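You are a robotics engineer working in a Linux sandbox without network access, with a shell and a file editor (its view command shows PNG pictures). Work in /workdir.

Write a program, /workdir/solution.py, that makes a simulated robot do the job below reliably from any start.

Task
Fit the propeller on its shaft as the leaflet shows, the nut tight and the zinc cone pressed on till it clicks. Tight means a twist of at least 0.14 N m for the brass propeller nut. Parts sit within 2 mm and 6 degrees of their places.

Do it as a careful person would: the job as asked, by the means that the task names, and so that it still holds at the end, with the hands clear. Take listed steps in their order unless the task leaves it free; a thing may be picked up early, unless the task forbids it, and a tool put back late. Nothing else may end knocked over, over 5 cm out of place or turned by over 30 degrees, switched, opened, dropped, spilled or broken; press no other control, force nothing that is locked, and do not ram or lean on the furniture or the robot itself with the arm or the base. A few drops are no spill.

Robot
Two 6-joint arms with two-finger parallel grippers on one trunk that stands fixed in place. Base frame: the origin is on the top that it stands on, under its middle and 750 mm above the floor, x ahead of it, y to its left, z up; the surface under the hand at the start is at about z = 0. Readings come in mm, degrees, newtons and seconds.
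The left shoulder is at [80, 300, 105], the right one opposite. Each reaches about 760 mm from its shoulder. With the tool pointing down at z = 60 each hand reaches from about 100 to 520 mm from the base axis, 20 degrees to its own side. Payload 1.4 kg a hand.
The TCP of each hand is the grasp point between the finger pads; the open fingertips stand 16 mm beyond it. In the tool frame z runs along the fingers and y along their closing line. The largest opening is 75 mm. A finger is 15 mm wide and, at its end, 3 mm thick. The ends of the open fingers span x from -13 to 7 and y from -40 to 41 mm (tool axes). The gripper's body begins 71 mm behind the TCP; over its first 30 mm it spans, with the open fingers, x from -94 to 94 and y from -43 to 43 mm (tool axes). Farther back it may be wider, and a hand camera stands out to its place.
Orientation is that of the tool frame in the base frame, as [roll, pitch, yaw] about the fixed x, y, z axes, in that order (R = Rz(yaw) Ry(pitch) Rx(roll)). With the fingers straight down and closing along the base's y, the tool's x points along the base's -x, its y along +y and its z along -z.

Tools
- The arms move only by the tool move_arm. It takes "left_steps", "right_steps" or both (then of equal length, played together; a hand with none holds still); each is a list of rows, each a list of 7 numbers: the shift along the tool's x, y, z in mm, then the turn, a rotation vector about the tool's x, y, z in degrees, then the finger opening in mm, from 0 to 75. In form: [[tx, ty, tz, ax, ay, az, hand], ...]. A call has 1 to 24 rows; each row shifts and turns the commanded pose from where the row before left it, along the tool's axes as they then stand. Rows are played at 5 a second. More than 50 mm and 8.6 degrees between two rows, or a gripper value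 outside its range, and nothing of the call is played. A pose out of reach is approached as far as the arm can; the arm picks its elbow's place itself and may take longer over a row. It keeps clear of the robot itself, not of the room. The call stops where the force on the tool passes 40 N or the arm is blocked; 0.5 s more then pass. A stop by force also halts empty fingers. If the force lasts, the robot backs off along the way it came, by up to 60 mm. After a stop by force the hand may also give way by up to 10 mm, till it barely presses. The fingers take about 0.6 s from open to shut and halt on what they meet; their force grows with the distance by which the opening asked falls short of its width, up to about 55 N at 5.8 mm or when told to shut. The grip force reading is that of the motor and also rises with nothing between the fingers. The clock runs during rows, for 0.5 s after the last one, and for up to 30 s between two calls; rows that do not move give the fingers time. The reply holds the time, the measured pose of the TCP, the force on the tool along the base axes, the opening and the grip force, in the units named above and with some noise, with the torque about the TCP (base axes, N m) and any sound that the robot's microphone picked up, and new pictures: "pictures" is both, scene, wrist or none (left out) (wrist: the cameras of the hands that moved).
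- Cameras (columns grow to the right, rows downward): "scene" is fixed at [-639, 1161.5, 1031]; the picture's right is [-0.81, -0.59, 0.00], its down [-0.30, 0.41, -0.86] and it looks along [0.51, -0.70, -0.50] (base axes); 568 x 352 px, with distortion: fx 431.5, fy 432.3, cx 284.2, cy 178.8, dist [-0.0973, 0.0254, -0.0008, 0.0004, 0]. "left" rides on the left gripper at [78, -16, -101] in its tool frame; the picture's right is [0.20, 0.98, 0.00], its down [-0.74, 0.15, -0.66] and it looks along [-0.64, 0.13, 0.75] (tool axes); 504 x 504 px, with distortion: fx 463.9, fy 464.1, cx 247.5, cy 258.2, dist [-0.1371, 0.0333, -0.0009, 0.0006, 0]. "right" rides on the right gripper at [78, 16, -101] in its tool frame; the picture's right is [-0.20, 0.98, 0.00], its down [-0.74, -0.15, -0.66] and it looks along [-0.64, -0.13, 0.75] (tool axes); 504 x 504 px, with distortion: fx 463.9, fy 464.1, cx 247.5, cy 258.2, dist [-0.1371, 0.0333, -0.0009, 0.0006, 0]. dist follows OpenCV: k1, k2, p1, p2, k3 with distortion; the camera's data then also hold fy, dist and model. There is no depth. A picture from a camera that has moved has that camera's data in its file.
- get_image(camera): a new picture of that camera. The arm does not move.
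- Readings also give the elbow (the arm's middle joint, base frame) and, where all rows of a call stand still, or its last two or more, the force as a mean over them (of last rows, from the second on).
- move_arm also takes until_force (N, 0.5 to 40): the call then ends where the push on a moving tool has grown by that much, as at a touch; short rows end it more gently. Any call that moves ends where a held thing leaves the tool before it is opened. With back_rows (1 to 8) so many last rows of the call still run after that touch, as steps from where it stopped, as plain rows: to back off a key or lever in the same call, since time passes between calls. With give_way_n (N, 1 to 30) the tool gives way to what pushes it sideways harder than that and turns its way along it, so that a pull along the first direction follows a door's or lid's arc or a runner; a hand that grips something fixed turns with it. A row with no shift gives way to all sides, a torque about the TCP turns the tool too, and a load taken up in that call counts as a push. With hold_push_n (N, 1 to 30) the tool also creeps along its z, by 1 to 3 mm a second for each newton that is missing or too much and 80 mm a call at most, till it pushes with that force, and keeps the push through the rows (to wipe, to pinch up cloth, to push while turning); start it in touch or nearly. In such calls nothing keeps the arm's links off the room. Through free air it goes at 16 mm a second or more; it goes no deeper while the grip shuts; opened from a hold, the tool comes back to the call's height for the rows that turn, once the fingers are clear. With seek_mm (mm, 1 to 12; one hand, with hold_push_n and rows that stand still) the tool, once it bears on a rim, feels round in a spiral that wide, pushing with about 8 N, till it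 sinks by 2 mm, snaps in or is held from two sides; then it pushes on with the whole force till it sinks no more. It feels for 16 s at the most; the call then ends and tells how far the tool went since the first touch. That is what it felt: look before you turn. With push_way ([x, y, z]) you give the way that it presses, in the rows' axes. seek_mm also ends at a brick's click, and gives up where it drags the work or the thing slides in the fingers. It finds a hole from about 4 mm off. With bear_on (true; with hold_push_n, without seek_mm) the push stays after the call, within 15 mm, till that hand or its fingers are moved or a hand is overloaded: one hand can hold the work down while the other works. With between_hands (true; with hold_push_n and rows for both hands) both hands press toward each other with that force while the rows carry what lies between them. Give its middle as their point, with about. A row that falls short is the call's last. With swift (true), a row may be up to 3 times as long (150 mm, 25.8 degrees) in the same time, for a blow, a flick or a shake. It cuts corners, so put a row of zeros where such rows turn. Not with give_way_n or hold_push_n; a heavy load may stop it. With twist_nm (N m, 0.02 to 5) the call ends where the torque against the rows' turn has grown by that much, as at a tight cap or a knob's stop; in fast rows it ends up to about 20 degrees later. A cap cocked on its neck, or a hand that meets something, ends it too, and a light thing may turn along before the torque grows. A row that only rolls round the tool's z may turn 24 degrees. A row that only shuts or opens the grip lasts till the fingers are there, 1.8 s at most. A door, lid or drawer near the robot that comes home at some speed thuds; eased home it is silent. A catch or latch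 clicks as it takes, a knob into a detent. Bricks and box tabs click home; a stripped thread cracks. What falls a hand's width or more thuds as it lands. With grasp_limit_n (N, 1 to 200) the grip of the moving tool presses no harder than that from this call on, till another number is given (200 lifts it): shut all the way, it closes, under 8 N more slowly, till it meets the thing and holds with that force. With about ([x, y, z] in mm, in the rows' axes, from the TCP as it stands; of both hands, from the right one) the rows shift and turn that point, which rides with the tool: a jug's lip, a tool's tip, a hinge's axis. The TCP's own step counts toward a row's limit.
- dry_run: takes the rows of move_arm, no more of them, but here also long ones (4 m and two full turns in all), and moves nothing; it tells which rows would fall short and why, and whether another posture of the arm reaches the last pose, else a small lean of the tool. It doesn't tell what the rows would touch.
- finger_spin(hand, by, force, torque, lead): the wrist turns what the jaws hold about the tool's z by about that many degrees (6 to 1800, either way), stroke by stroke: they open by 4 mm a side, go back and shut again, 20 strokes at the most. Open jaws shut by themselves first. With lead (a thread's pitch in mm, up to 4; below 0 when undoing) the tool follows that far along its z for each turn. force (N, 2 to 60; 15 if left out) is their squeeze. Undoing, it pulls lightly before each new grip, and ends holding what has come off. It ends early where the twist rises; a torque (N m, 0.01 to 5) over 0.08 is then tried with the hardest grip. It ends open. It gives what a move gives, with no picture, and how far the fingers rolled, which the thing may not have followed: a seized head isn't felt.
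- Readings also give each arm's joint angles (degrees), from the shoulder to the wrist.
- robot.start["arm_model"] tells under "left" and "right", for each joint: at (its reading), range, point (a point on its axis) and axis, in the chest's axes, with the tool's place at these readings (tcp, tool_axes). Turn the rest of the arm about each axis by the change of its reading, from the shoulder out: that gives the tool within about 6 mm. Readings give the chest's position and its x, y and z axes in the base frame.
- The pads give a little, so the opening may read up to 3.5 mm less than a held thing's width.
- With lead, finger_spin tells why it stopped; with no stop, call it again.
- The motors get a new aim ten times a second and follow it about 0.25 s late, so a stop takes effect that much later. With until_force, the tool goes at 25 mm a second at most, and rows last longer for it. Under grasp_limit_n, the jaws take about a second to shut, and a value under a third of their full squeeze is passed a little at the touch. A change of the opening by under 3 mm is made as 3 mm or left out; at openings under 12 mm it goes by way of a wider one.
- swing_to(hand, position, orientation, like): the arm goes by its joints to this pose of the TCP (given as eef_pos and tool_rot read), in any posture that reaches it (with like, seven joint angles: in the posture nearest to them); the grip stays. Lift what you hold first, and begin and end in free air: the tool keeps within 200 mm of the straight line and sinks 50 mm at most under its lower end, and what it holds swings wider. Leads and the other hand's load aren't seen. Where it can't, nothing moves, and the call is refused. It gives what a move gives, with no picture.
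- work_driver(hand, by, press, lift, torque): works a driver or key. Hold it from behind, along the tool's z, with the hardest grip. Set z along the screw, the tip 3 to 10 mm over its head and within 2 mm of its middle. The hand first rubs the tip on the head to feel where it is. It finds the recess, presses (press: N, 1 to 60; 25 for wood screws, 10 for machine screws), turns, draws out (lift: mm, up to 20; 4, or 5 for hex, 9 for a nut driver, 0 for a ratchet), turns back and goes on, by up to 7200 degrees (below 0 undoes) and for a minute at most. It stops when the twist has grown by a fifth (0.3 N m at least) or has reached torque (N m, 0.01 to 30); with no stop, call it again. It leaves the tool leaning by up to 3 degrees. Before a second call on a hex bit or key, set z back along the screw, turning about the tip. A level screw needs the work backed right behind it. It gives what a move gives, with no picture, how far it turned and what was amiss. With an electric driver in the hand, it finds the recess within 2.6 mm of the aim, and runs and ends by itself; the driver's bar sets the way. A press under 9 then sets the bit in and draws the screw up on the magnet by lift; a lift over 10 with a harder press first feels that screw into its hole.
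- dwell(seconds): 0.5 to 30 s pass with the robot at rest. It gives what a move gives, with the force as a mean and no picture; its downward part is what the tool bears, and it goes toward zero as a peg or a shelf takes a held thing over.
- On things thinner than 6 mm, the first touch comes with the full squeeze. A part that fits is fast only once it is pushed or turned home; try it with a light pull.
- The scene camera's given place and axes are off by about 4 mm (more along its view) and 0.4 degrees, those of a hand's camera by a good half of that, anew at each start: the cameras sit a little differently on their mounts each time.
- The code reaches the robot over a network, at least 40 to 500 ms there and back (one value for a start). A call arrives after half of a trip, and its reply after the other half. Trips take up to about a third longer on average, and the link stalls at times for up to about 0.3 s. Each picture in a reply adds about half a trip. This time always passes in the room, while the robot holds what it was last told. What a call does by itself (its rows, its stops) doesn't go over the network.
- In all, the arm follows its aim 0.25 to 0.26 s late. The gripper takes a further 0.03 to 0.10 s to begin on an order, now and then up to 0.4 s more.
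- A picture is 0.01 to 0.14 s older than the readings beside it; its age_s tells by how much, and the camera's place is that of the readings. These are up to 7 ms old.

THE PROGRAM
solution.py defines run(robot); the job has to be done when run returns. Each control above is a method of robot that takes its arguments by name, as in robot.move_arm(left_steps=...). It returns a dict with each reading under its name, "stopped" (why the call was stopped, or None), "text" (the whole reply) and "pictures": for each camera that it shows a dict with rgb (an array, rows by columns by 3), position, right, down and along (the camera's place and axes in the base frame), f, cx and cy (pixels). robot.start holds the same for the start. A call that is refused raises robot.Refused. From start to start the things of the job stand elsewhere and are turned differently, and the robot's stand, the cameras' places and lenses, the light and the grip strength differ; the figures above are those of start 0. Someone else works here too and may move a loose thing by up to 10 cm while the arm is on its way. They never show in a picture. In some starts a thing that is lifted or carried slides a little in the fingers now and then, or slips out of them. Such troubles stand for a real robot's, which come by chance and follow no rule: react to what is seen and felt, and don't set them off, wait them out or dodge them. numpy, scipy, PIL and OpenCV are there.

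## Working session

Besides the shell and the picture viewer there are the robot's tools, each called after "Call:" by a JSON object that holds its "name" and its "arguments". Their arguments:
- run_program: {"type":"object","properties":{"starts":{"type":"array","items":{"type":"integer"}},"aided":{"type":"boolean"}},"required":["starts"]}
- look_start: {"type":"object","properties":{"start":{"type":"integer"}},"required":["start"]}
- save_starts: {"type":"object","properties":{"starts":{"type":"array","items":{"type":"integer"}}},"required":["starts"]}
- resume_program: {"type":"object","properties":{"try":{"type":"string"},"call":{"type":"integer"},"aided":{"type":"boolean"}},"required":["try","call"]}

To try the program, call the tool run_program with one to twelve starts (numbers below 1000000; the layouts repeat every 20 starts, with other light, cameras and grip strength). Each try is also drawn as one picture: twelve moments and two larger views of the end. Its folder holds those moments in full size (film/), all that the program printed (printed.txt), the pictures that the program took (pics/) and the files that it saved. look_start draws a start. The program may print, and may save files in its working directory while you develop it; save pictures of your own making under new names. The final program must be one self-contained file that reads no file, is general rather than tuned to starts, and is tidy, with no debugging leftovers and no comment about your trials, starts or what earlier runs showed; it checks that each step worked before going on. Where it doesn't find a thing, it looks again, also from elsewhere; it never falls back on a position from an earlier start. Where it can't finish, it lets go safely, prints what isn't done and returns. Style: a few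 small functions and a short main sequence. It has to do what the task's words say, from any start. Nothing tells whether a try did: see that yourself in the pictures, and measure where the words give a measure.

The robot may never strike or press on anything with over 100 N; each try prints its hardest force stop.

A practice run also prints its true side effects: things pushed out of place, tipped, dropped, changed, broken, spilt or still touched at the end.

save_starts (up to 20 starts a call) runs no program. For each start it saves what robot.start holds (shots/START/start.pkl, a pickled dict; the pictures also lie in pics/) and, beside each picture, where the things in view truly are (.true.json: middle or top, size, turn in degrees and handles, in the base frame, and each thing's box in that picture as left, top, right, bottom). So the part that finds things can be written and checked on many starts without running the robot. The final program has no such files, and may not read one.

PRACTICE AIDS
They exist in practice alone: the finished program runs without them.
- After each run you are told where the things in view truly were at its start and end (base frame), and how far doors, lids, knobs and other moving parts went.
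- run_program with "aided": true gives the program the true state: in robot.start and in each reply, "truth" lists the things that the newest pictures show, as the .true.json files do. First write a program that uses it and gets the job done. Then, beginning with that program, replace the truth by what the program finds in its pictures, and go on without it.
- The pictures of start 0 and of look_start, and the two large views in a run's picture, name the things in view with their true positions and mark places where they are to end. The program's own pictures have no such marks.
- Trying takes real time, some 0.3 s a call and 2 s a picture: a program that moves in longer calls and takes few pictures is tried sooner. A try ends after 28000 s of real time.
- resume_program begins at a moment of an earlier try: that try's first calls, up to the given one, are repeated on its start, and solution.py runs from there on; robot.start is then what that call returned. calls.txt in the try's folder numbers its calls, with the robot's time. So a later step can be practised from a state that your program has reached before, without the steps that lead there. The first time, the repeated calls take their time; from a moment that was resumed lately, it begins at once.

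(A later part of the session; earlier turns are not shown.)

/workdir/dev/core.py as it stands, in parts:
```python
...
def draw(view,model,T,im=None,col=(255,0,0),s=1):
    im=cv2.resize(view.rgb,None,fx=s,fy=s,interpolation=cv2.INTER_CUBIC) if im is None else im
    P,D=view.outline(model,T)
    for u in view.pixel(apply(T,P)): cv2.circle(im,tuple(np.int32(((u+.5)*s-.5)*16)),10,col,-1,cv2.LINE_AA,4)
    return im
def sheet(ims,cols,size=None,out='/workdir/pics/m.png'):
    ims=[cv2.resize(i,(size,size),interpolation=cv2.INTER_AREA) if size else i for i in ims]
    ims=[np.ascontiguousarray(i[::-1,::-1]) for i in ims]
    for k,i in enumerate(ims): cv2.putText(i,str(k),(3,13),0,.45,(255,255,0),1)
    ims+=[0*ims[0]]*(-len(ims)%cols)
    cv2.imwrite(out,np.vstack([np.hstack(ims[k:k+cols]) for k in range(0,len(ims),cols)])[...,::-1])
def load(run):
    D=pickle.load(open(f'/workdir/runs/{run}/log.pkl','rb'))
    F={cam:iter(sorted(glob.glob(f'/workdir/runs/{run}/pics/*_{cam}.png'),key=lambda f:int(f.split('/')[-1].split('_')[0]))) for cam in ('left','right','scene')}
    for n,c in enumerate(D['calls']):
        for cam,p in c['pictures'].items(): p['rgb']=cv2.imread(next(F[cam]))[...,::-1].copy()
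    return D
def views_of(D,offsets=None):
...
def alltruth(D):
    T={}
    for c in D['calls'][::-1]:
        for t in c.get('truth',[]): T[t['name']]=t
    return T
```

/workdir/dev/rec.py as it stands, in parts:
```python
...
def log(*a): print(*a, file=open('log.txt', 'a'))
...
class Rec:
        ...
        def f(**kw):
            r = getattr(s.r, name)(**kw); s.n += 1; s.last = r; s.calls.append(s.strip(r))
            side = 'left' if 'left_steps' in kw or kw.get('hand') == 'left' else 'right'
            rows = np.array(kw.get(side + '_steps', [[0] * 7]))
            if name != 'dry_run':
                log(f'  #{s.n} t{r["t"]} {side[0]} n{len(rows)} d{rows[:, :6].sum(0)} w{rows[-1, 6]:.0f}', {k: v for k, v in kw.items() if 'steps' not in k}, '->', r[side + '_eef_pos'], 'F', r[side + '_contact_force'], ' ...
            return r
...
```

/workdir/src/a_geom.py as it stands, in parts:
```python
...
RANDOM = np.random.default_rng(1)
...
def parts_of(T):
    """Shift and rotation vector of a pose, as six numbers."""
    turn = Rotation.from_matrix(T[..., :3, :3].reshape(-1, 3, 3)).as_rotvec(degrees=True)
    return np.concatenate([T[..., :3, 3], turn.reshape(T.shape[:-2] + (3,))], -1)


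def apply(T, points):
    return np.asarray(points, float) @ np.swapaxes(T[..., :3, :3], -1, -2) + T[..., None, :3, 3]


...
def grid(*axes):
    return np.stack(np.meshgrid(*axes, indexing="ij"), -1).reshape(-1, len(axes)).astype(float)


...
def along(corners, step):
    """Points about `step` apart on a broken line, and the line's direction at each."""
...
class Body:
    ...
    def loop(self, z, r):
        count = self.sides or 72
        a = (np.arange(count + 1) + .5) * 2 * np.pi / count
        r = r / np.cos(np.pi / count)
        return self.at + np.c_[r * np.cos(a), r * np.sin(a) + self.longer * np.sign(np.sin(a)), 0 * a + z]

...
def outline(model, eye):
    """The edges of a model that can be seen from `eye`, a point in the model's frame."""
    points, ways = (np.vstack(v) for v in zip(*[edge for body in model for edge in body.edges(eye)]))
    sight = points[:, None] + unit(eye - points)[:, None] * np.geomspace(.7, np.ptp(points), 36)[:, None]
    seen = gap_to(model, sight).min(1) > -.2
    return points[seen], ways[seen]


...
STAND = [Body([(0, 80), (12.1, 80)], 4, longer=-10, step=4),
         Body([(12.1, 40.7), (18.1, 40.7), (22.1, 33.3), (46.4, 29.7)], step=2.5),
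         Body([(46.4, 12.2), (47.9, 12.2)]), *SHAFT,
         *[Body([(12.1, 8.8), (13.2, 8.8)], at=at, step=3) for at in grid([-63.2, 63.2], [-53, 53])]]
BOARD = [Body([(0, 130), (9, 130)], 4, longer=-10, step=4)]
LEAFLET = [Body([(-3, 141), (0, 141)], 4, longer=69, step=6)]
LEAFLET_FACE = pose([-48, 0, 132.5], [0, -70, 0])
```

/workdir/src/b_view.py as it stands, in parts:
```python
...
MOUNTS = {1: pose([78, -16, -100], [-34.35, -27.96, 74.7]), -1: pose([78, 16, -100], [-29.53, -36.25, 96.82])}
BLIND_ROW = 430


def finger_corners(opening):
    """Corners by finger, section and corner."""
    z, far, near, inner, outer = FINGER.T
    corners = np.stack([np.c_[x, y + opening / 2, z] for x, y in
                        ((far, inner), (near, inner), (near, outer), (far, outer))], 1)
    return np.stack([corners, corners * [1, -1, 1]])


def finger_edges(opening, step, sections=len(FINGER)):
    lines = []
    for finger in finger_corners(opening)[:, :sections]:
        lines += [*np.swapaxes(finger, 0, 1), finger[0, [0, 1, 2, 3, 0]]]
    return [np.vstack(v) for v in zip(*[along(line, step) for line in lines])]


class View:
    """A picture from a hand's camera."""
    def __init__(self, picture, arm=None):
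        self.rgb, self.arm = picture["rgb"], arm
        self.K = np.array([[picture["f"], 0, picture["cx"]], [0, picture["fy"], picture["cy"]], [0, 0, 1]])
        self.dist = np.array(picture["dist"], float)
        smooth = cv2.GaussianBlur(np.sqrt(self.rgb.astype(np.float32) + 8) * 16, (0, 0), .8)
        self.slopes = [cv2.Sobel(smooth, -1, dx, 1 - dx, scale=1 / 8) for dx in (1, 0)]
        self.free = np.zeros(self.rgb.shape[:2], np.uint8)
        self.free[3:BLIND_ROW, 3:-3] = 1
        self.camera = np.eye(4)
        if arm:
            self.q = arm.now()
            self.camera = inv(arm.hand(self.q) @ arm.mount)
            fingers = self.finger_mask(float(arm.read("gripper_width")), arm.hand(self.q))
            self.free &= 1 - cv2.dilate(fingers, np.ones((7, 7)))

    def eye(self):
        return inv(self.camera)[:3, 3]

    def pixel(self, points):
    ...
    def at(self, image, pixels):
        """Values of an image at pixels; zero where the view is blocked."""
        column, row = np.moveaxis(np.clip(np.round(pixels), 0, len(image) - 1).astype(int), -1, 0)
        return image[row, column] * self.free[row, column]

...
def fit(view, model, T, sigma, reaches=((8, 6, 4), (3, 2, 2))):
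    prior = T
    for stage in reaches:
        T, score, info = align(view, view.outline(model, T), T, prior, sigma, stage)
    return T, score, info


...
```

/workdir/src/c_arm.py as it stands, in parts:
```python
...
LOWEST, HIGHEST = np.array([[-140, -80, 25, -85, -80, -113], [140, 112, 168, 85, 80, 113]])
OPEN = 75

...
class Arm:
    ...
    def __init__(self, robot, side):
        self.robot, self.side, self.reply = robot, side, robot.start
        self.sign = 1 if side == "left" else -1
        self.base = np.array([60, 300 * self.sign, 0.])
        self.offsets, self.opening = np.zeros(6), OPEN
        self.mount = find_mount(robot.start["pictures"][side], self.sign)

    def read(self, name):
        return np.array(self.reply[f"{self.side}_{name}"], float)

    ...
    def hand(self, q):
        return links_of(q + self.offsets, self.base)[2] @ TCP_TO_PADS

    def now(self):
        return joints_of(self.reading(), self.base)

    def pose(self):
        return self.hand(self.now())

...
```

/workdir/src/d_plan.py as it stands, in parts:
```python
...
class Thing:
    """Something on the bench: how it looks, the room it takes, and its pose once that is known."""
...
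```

View /workdir/pics/m.png

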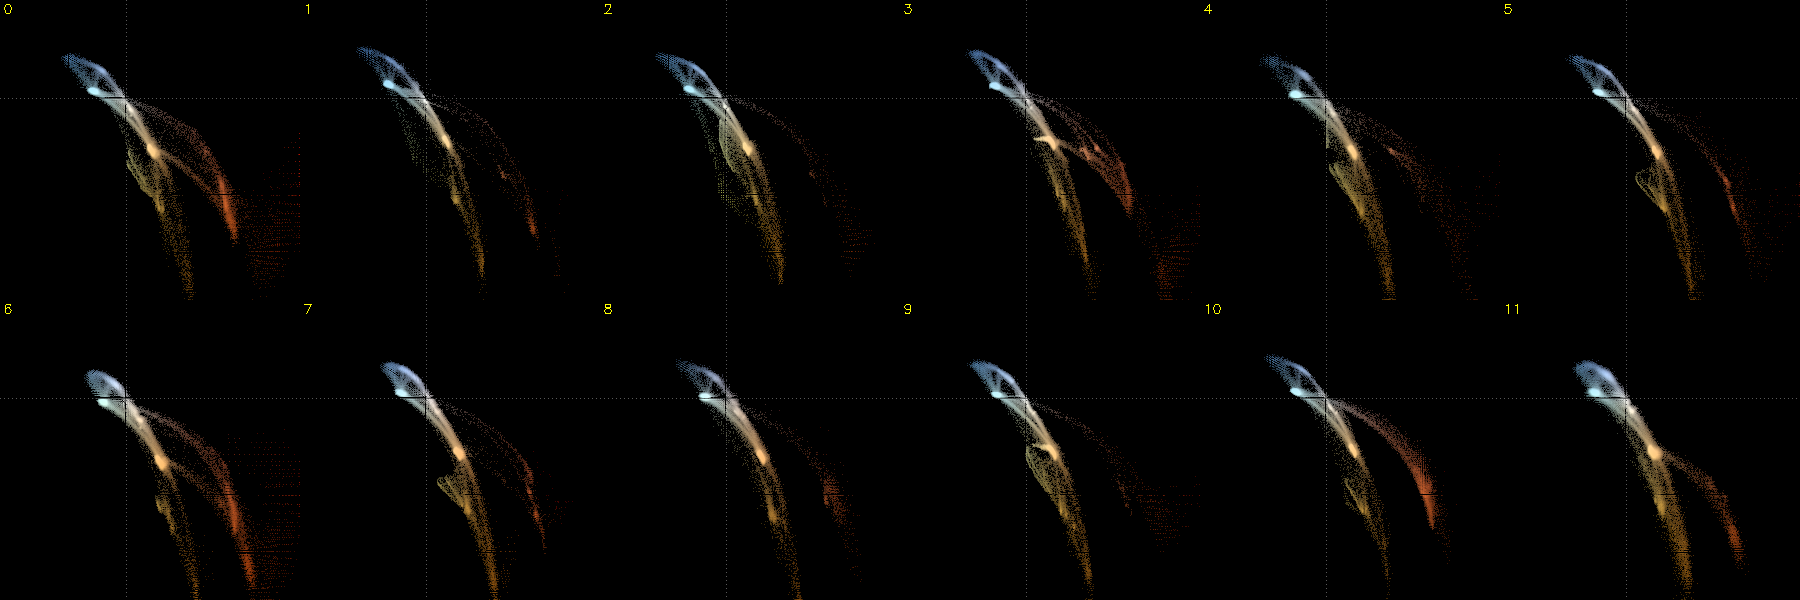

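```bash
cd /workdir/src; python3 - <<'E'
s=open('b_view.py').read()
s=s.replace('''BLIND_ROW = 430

''','''BLIND_ROW = 430
# Colours as log(red / green) and log(blue / green).
COLOURS = {"table": [(-.21, .05)], "wood": [(.195, -.37), (.1, -.29), (.27, -.52)],
           "blue": [(-.22, .19), (-.38, .28), (-.11, .16)], "grey": [(-.06, .02), (.02, -.08)],
           "brass": [(.24, -.75), (.07, -.55), (.4, -1.3)], "orange": [(.5, -.38), (.72, -.7), (.85, -1.2)]}


def chroma(rgb):
    logs = np.log(cv2.GaussianBlur(rgb, (0, 0), 1).astype(np.float32) + 6)
    return logs[..., [0, 2]] - logs[..., 1:2]


def colour_cast(rgb):
    """How far a camera's colours are off, going by the table and the boards."""
    offsets = np.vstack([chroma(rgb)[:300:3, ::3].reshape(-1, 2) - COLOURS[name][0] for name in ("table", "wood")])
    casts = grid(*2 * [np.arange(-.15, .151, .01)])
    return max(casts, key=lambda cast: np.exp(-((offsets - cast) ** 2).sum(1) / .03 ** 2).sum())

''')
s=s.replace('''            self.q = arm.now()
            self.camera = inv(arm.hand(self.q) @ arm.mount)
''','''            self.q = arm.now()
            self.place()
            hue = chroma(self.rgb) - arm.cast.astype(np.float32)
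            self.colours = np.argmin([np.min([(hue[..., 0] - r) ** 2 + (hue[..., 1] - b) ** 2 for r, b in shades], 0)
                                      for shades in COLOURS.values()], 0).astype(np.uint8)
''')
s=s.replace('''    def eye(self):
''','''    def place(self):
        self.camera = inv(self.arm.hand(self.q) @ self.arm.mount)

    def mask(self, colour):
        return (self.colours == list(COLOURS).index(colour)).astype(np.float32)

    def eye(self):
''')
open('b_view.py','w').write(s)
s=open('c_arm.py').read()
s=s.replace('''self.sign)

    def read(''','''self.sign)
        self.cast = colour_cast(robot.start["pictures"][side]["rgb"])

    def read(''')
open('c_arm.py','w').write(s)
E
cat > e_find.py <<'E'


# ---------------------------------------------------------------- finding the large things

WORK_AREA = np.arange(70, 580, 2.), np.arange(-560, 561, 2.)


def spots(view, colour, size, level):
    """Places at the height `level` where a patch of about that size has the colour, the clearest first."""
    points = grid(*WORK_AREA, [level])
    patch = view.at(view.mask(colour), view.pixel(points)).reshape(len(WORK_AREA[0]), -1)
    merit = cv2.GaussianBlur(patch, (0, 0), size / 6) - cv2.GaussianBlur(patch, (0, 0), size / 3)
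    peak = ((merit == cv2.dilate(merit, np.ones((int(size / 3),) * 2))) & (merit > .1)).ravel()
    return points[peak][np.argsort(-merit.ravel()[peak])]


def nudged(T, x):
    """Poses shifted and turned about their own origin, along the base axes."""
    return pose(T[:3, 3] + x[..., :3], x[..., 3:]) @ pose(-T[:3, 3]) @ T


def hunt(views, thing, T, spread):
    """Moves a slab about until it covers its colour in the views and leaves as little of it outside as it can."""
    slab = thing.model[0]
    rims = [along(slab.loop(slab.z[-1], slab.r[0] + out), 22)[0] for out in (-40, -18, -6, 6, 18, 40)]
    points, signs = np.vstack(rims), np.repeat([1, 1, 1, -1, -1, -1], [len(rim) for rim in rims])
    images = [2 * view.mask(thing.colour) - 1 for view in views]
    tries = RANDOM.normal(size=(1500, 6)) * spread
    for _ in range(9):
        placed = apply(nudged(T, tries), points)
        merit = sum(view.at(image + .6, view.pixel(placed)) @ signs for view, image in zip(views, images))
        best = tries[np.argsort(((tries / spread) ** 2).sum(1) - merit)[:30]]
        tries = RANDOM.multivariate_normal(best.mean(0), 1.5 * np.cov(best.T), 300)
    return nudged(T, best.mean(0))


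def first_sight(view, stand):
    """The stand in a picture whose pose may be some degrees off. Gives pose and score."""
    found = [(None, 0)]
    for spot in spots(view, stand.colour, 220, 12)[:1]:
        for yaw in (0, 90, 45, 135):
            T = hunt([view], stand, pose(spot - [0, 0, 12], [0, 0, yaw]), (30, 30, 15, 3, 3, 20))
            found.append(fit(view, stand.model, T, (15, 15, 15, 6, 6, 6), ((16, 12, 10), (8, 6, 4), (3, 2, 2)))[:2])
    return max(found, key=lambda f: f[1])


def calibrate(arms, views, marks):
    """Fits the joints' offsets, and the places of things that lie flat on the table, to all that the views show."""
    sights = []
    for view in views:
        for k, thing in enumerate(marks):
            T, score, info = fit(view, thing.model, thing.T, (15, 15, 15, 6, 6, 6), ((12, 8, 6), (4, 3, 2, 2)))
            if score > .5:
                spread = inv(info) + np.diag([.6, .6, .6, .15, .15, .15]) ** 2
                sights.append((view, k, inv(view.camera @ T), inv(np.linalg.cholesky(spread))))

    def settle(x):
        for arm, offsets in zip(arms, x[:6 * len(arms)].reshape(-1, 6)):
            arm.offsets = offsets
        for thing, (px, py, yaw) in zip(marks, x[6 * len(arms):].reshape(-1, 3)):
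            thing.T = pose([px, py, 0], [0, 0, yaw])
        for view in views:
            view.place()

    def misfit(x):
        settle(x)
        errors = [white @ parts_of(seen @ view.camera @ marks[k].T) for view, k, seen, white in sights]
        return np.concatenate([*errors, *[arm.offsets / JOINT_SPREAD for arm in arms], (x - start) * 1e-3])

    start = np.concatenate([*[arm.offsets for arm in arms], *[parts_of(thing.T)[[0, 1, 5]] for thing in marks]])
    answer = least_squares(misfit, start, loss="soft_l1", f_scale=1.5, max_nfev=12, diff_step=1e-5)
    settle(answer.x)
    return sights, answer.fun
E
sed -i 's/^OPEN = 75/JOINT_SPREAD = np.array([1.7, .8, .8, 1.7, 1.7, 2.2])\nOPEN = 75/' c_arm.py
cd /workdir; cat > dev/u1.py <<'E'
exec(open('/workdir/dev/core.py').read())
ims=[]
for st in (0,1,3,4,6,8,9,10,13,14,16,17):
    D=load(f'009_start{st}'); arms,V=views_of(D); tr=alltruth(D)['propeller shaft stand']
    stand=Thing('stand',STAND,'blue')
    for s in arms:
        t=time.time(); W=[v for v in V if v.arm.side==s]
        v=max(W,key=lambda v:(v.mask('blue')*v.free)[:330].sum())
        T,sc=first_sight(v,stand)
        print(st,s,arms[s].cast,round(sc,2),None if T is None else parts_of(inv(pose([*tr['centre'][:2],0]))@T),tr['yaw'],round(time.time()-t,1))
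        ims.append(draw(v,STAND,T) if T is not None else v.rgb)
sheet(ims,8,220)
E
python3 dev/u1.py
```

```text
0 left [-0.04  0.02] 0.59 [  10.33   -3.85    5.41    2.82   -0.71 -176.83] -179.0 0.3
0 right [-0.02  0.  ] 0.63 [  3.43  -8.83  -4.08   4.25  -0.33 178.39] -179.0 0.3
1 left [-0.02  0.02] 0.65 [  -1.3    -4.14    1.15   -1.56   -0.74 -175.29] 7.0 0.3
1 right [-0.06  0.05] 0.65 [ -8.64  -8.45 -16.52  -3.22   1.31  11.51] 7.0 0.3
3 left [ 0.05 -0.06] 0.62 [ -0.08  34.42 -16.07   3.34   3.78  18.74] 16.0 0.3
3 right [-0.06  0.02] 0.58 [ 9.69  9.2  10.7   1.4  -1.12 13.94] 16.0 0.3
4 left [ 0.08 -0.01] 0.65 [14.84 -2.38  5.6   0.35 -3.57 90.59] 95.0 0.3
4 right [-0.02  0.04] 0.57 [ 2.26 20.33 15.43  1.58 -2.99 93.85] 95.0 0.3
6 left [-0.02 -0.01] 0.66 [ 25.31  16.17   2.22  -4.06  -4.91 170.5 ] 173.0 0.3
6 right [ 0.   -0.02] 0.6 [ 10.98  -0.6    4.56   0.14   0.22 -10.02] 173.0 0.2
8 left [0. 0.] 0.63 [-14.    -4.    -2.34   4.97   1.14 167.71] -10.0 0.3
8 right [0.01 0.  ] 0.62 [ -1.01   5.55   0.08   0.14   0.98 172.57] -10.0 0.3
9 left [ 0.   -0.02] 0.58 [-12.65  -0.11  -1.09   1.78   1.44  99.13] -79.0 0.3
9 right [ 0.05 -0.08] 0.6 [13.69 -1.53  4.06 -2.04 -1.69 97.73] -79.0 0.3
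10 left [-0.02  0.04] 0.62 [ -5.82 -11.92   7.23  -1.7    1.12   6.37] 7.0 0.3
10 right [ 0.03 -0.01] 0.65 [ 4.15 16.46 10.72  2.66 -1.74  5.01] 7.0 0.3
13 left [ 0.06 -0.04] 0.63 [-0.93  5.64 -1.08  1.61  0.47 26.12] 27.0 0.3
13 right [ 0.06 -0.04] 0.64 [-8.17 30.97 19.43  4.96  0.18 25.57] 27.0 0.3
14 left [0. 0.] 0.56 [-0.85  3.97 -5.52  1.93  0.89 96.68] -83.0 0.3
14 right [ 0.   -0.02] 0.69 [-5.22  2.05 -0.65  3.7   0.22 95.15] -83.0 0.3
16 left [ 0.   -0.01] 0.63 [ -2.62  -7.1   10.19  -4.44  -2.26 -62.72] 111.0 0.3
16 right [-0.01  0.  ] 0.59 [ -2.09   8.22   6.35   3.92  -1.06 109.09] 111.0 0.3
17 left [ 0.01 -0.03] 0.5 [  5.75 -18.94  12.81  -3.58   0.95  92.28] -91.0 0.3
17 right [-0.01 -0.01] 0.69 [-11.84  20.42   6.83   3.95  -1.56  87.77] -91.0 0.3
```

```bash
cd /workdir; cat > dev/u2.py <<'E'
exec(open('/workdir/dev/core.py').read())
ims=[];OUT={}
for st in (0,1,3,4,6,8,9,10,13,14,16,17):
    D=load(f'009_start{st}'); arms,V=views_of(D); TR=alltruth(D); t=time.time()
    marks=[];stands=[]
    for s,arm in arms.items():
        stand=Thing('stand',STAND,'blue'); W=[v for v in V if v.arm.side==s]
        v=max(W,key=lambda v:(v.mask('blue')*v.free)[:330].sum())
        stand.T,sc=first_sight(v,stand)
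        calibrate([arm],[v],[stand])
        for v in W: v.place()
        board=Thing('board',BOARD,'wood'); board.T=hunt(W,board,pose([290,arm.base[1],0]),(50,90,5,1,1,6))
        S,f=calibrate([arm],W,[stand,board]); S,f=calibrate([arm],W,[stand,board])
        marks.append(board); stands.append(stand)
        print(st,s[0],[(v.n,k) for v,k,_,_ in S],arm.offsets,'rms',np.sqrt(np.mean(f[:6*len(S)]**2)).round(2),parts_of(stand.T)[[0,1,5]],parts_of(board.T)[[0,1,5]])
    leaf=Thing('leaflet',LEAFLET,'grey'); leaf.T=hunt(V,leaf,pose([560,25,0])@LEAFLET_FACE,(40,90,.5,.1,.5,4))
    L=leaf.T@inv(LEAFLET_FACE)
    print('    true',TR['propeller shaft stand']['centre'],TR['propeller shaft stand']['yaw'],TR['propeller board']['centre'],TR['hardware board']['centre'],'leaf',TR['propeller leaflet']['centre'],TR['propeller leaflet']['yaw']+90,parts_of(L),round(time.time()-t,1))
    v=max(V,key=lambda v:len(v.outline(LEAFLET,leaf.T)[0])); ims.append(draw(v,LEAFLET,leaf.T))
    v=max(W,key=lambda v:len(v.outline(BOARD,board.T)[0])); ims.append(draw(v,BOARD,board.T))
    OUT[st]={s:a.offsets for s,a in arms.items()}
pickle.dump(OUT,open('dev/offs009.pkl','wb'))
sheet(ims[:12],6,300)
E
python3 dev/u2.py
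```

```text
0 l [(0, 1), (3, 1), (5, 0), (5, 1), (7, 0), (7, 1), (9, 1)] [ 0.   -0.15  0.83  1.31  0.88  1.54] rms 0.93 [ 280.62   49.12 -178.35] [254.28 279.65   0.39]
0 r [(0, 1), (12, 1), (16, 1), (18, 0), (18, 1), (20, 0), (20, 1), (22, 0), (22, 1), (24, 1)] [-0.    0.35 -0.52 -0.95  1.36 -1.86] rms 1.53 [ 299.15   49.81 -179.83] [ 268.8  -226.02   -0.9 ]
    true [287.0, 51.0, 80.0] -179.0 [266.0, 279.0, 11.0] [265.0, -221.0, 11.0] leaf [536.0, 49.0, 133.0] 2.0 [525.91  58.46   0.06   0.01   0.04   0.56] 2.7
1 l [(0, 1), (3, 1), (5, 0), (5, 1), (7, 0), (9, 1)] [-0.   -0.34  0.82 -1.24 -0.63 -2.27] rms 3.23 [ 329.27  143.78 -172.93] [317.34 377.46  -0.05]
1 r [(0, 1), (12, 1), (16, 1), (18, 1), (22, 0), (24, 1)] [ 0.   -0.24 -0.38 -2.26 -0.85  4.86] rms 4.37 [336.71 145.93   6.7 ] [ 322.22 -119.76   -0.1 ]
    true [323.0, 145.0, 80.0] 7.0 [315.0, 375.0, 11.0] [315.0, -125.0, 11.0] leaf [585.0, 125.0, 133.0] 0.0 [592.18 125.73   0.26  -0.04  -0.14   0.94] 2.5
3 l [(0, 1), (3, 1), (5, 1), (7, 0)] [-0.   -3.67 -0.63  0.22 -1.43  1.53] rms 3.44 [317.58  62.77  17.65] [326.32 290.8    2.15]
3 r [(0, 1), (12, 1), (14, 1), (16, 1), (18, 0), (18, 1), (20, 0), (20, 1), (22, 0), (22, 1), (24, 1)] [-0.    0.71 -0.36  1.58 -1.05 -1.29] rms 3.45 [300.49  41.72  15.34] [ 307.17 -223.92   -0.17]
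    true [305.0, 35.0, 80.0] 16.0 [315.0, 275.0, 11.0] [315.0, -225.0, 11.0] leaf [576.0, 12.0, 133.0] 1.0 [575.03  40.    -0.03   0.04  -0.2    1.69] 2.5
4 l [(0, 1), (3, 1), (5, 0), (5, 1), (7, 0), (7, 1), (9, 1)] [-0.    0.18  0.01 -1.83  2.92 -4.71] rms 1.36 [331.41  22.99  94.76] [320.56 266.42  -0.09]
4 r [(0, 1), (12, 1), (14, 1), (16, 1), (18, 0), (18, 1), (20, 1), (22, 0), (22, 1), (24, 1)] [ 0.    0.37  0.37  2.17 -0.02 -0.26] rms 4.12 [316.06  41.2   94.01] [ 301.76 -226.29   -0.48]
    true [323.0, 34.0, 80.0] 95.0 [315.0, 275.0, 11.0] [315.0, -225.0, 11.0] leaf [588.0, 50.0, 133.0] 1.0 [581.43  43.77  -0.22   0.     0.06  -2.03] 2.4
6 l [(0, 1), (3, 1), (5, 1), (7, 0), (9, 1)] [ 0.01  0.39 -0.33 -2.69  4.26 -2.65] rms 2.26 [177.61  94.45 172.52] [275.25 364.38  -0.82]
6 r [(0, 1), (12, 1), (16, 1), (18, 1), (20, 1), (22, 0), (22, 1), (24, 1)] [-0.    1.84 -0.99 -0.8   0.64 -1.2 ] rms 3.16 [183.38 115.42  -8.98] [ 271.94 -128.74   -1.89]
    true [168.0, 109.0, 80.0] 173.0 [265.0, 375.0, 11.0] [265.0, -125.0, 11.0] leaf [535.0, 125.0, 133.0] 0.0 [548.12 108.76   0.26   0.    -0.03  -0.25] 2.4
8 l [(0, 1), (3, 1), (5, 0), (5, 1), (7, 0), (7, 1), (9, 1)] [-0.   -0.01 -0.02 -2.24 -2.4  -3.1 ] rms 0.83 [333.83  46.63 171.03] [323.37 280.08   0.81]
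8 r [(0, 1), (12, 1), (14, 1), (16, 1), (18, 1), (20, 0), (20, 1), (22, 0), (22, 1), (24, 1)] [-0.    0.7  -0.9  -0.29 -0.54  2.94] rms 3.3 [324.76  51.26 169.77] [ 317.73 -222.8    -0.38]
    true [319.0, 45.0, 80.0] -10.0 [315.0, 275.0, 11.0] [315.0, -225.0, 11.0] leaf [585.0, 25.0, 133.0] 0.0 [593.89  40.3    0.33  -0.01  -0.32   0.57] 2.4
9 l [(0, 1), (3, 1), (5, 1), (7, 0), (7, 1)] [ 0.    0.41 -0.32 -1.22 -1.99 -2.44] rms 1.18 [183.79 -79.99 101.85] [281.66 176.3    0.43]
9 r [(0, 1), (12, 1), (14, 1), (16, 1), (18, 0), (18, 1), (20, 0), (20, 1), (22, 0), (24, 1)] [ 0.    0.42  0.05  0.16 -2.84 -2.33] rms 1.5 [169.87 -71.7  100.39] [ 265.92 -326.73   -0.71]
    true [173.0, -76.0, 80.0] -79.0 [276.0, 173.0, 11.0] [271.0, -327.0, 11.0] leaf [535.0, -75.0, 133.0] 0.0 [537.53 -76.23   0.01  -0.     0.11  -2.08] 2.3
10 l [(0, 1), (3, 1), (5, 0), (5, 1), (7, 0), (7, 1), (9, 1)] [ 0.    0.41 -0.2   0.75 -1.31 -1.04] rms 1.53 [213.62 -63.38   7.64] [311.1 228.6   0.9]
10 r [(0, 1), (12, 1), (14, 1), (16, 1), (18, 0), (18, 1), (20, 0), (20, 1), (22, 0), (22, 1), (24, 1)] [ 0.    0.2   0.72  1.79 -0.99 -0.96] rms 2.31 [200.47 -57.85   5.88] [ 302.31 -275.71   -0.44]
    true [211.0, -61.0, 80.0] 7.0 [315.0, 225.0, 11.0] [315.0, -275.0, 11.0] leaf [585.0, -25.0, 133.0] 0.0 [581.01 -43.67  -0.04   0.04  -0.31   0.58] 2.4
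13 l [(0, 1), (3, 1), (5, 0), (5, 1), (7, 0), (7, 1), (9, 1)] [-0.    0.16  0.16 -1.76  0.79 -1.26] rms 0.99 [263.85  74.55  27.47] [318.67 323.75   0.16]
13 r [(0, 1), (12, 1), (16, 1), (18, 1), (20, 1), (22, 0), (22, 1), (24, 1)] [-0.    0.24  0.63  2.6   2.91 -0.45] rms 2.26 [251.88  81.01  25.66] [ 302.58 -181.19   -1.58]
    true [256.0, 79.0, 80.0] 27.0 [315.0, 325.0, 11.0] [315.0, -175.0, 11.0] leaf [583.0, 107.0, 133.0] 1.0 [585.25 101.7    0.02  -0.03  -0.21  -0.93] 2.4
14 l [(0, 1), (3, 1), (5, 0), (5, 1), (7, 0), (7, 1), (9, 1)] [ 0.    0.5  -0.78 -0.99 -1.18 -1.64] rms 1.92 [314.3  -36.07  98.32] [322.88 229.52   1.29]
14 r [(0, 1), (12, 1), (14, 1), (18, 0), (18, 1), (20, 0), (20, 1), (22, 0), (22, 1), (24, 1)] [-0.   -0.04  0.3  -0.13  2.22 -0.94] rms 2.81 [305.55 -41.38  95.79] [ 313.57 -283.77   -1.06]
    true [300.0, -37.0, 80.0] -83.0 [315.0, 225.0, 11.0] [315.0, -275.0, 11.0] leaf [589.0, -28.0, 133.0] 0.0 [598.08 -50.32   0.05   0.    -0.25  -1.57] 2.5
16 l [(3, 1), (5, 1), (7, 0), (7, 1)] [ 0.    2.55 -0.46  1.08 -1.06 -0.56] rms 3.35 [301.83  84.94 -61.8 ] [308.1  335.24   6.65]
16 r [(0, 1), (12, 1), (16, 1), (20, 0), (20, 1), (22, 0), (22, 1), (24, 1)] [-0.    0.44  0.14  0.4   2.37 -1.33] rms 2.2 [308.43  78.41 109.99] [ 311.43 -182.71   -1.01]
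    true [303.0, 79.0, 80.0] 111.0 [315.0, 325.0, 11.0] [315.0, -175.0, 11.0] leaf [587.0, 102.0, 133.0] 1.0 [590.28  82.65   0.02  -0.02  -0.09   0.98] 2.6
17 l [(0, 1), (3, 1), (5, 1), (7, 0), (7, 1), (9, 1)] [ 0.    0.68  0.37  1.43 -0.79  0.37] rms 1.73 [170.31 -81.97  92.02] [258.22 181.     2.31]
17 r [(0, 1), (12, 1), (14, 1), (16, 1), (18, 0), (18, 1), (20, 0), (20, 1), (22, 0), (22, 1), (24, 1)] [ 0.    0.08  0.79  1.19  2.48 -0.66] rms 1.12 [161.34 -78.52  88.24] [ 253.12 -330.59   -0.97]
    true [168.0, -78.0, 80.0] -91.0 [265.0, 175.0, 11.0] [265.0, -325.0, 11.0] leaf [535.0, -75.0, 133.0] 0.0 [532.63 -90.8    0.02  -0.    -0.2   -0.72] 2.6
```

```bash
cd /workdir; cat > dev/u3.py <<'E'
exec(open('/workdir/dev/core.py').read())
O=pickle.load(open('dev/offs009.pkl','rb')); ims=[]
for st,bp,n in ((4,(301.76,-226.29,-.48),12),(4,(301.76,-226.29,-.48),20),(8,(317.73,-222.8,-.38),20),(14,(313.57,-283.77,-1.06),12),(14,(313.57,-283.77,-1.06),20),(14,(313.57,-283.77,-1.06),0)):
    D=load(f'009_start{st}'); arms,V=views_of(D,O[st]); T0=pose([*bp[:2],0],[0,0,bp[2]])
    v=[v for v in V if v.n==n and v.arm.side=='right'][0]
    T,sc,H=fit(v,BOARD,T0,(15, 15, 15, 6, 6, 6), ((12, 8, 6), (4, 3, 2, 2))); print(sc,parts_of(inv(T0)@T))
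    ims.append(draw(v,BOARD,T))
sheet(ims,3)
E
python3 dev/u3.py
```

```text
0.6932845603903423 [ 2.43 -1.41  2.83  3.65  0.24  0.06]
0.6068544440051875 [-0.58 -0.8   1.57  0.01  0.54 -0.16]
0.6738646119549826 [ 0.25  4.32 -6.11 -1.11 -2.41 -1.41]
0.8427109857214201 [-1.54  0.53  0.32 -0.68  0.25 -0.02]
0.770625513702279 [  0.68   4.31 -11.64  -1.03  -4.79  -1.68]
0.8567283291541955 [-0.82  0.94 -0.96 -0.24 -0.16  0.08]
```

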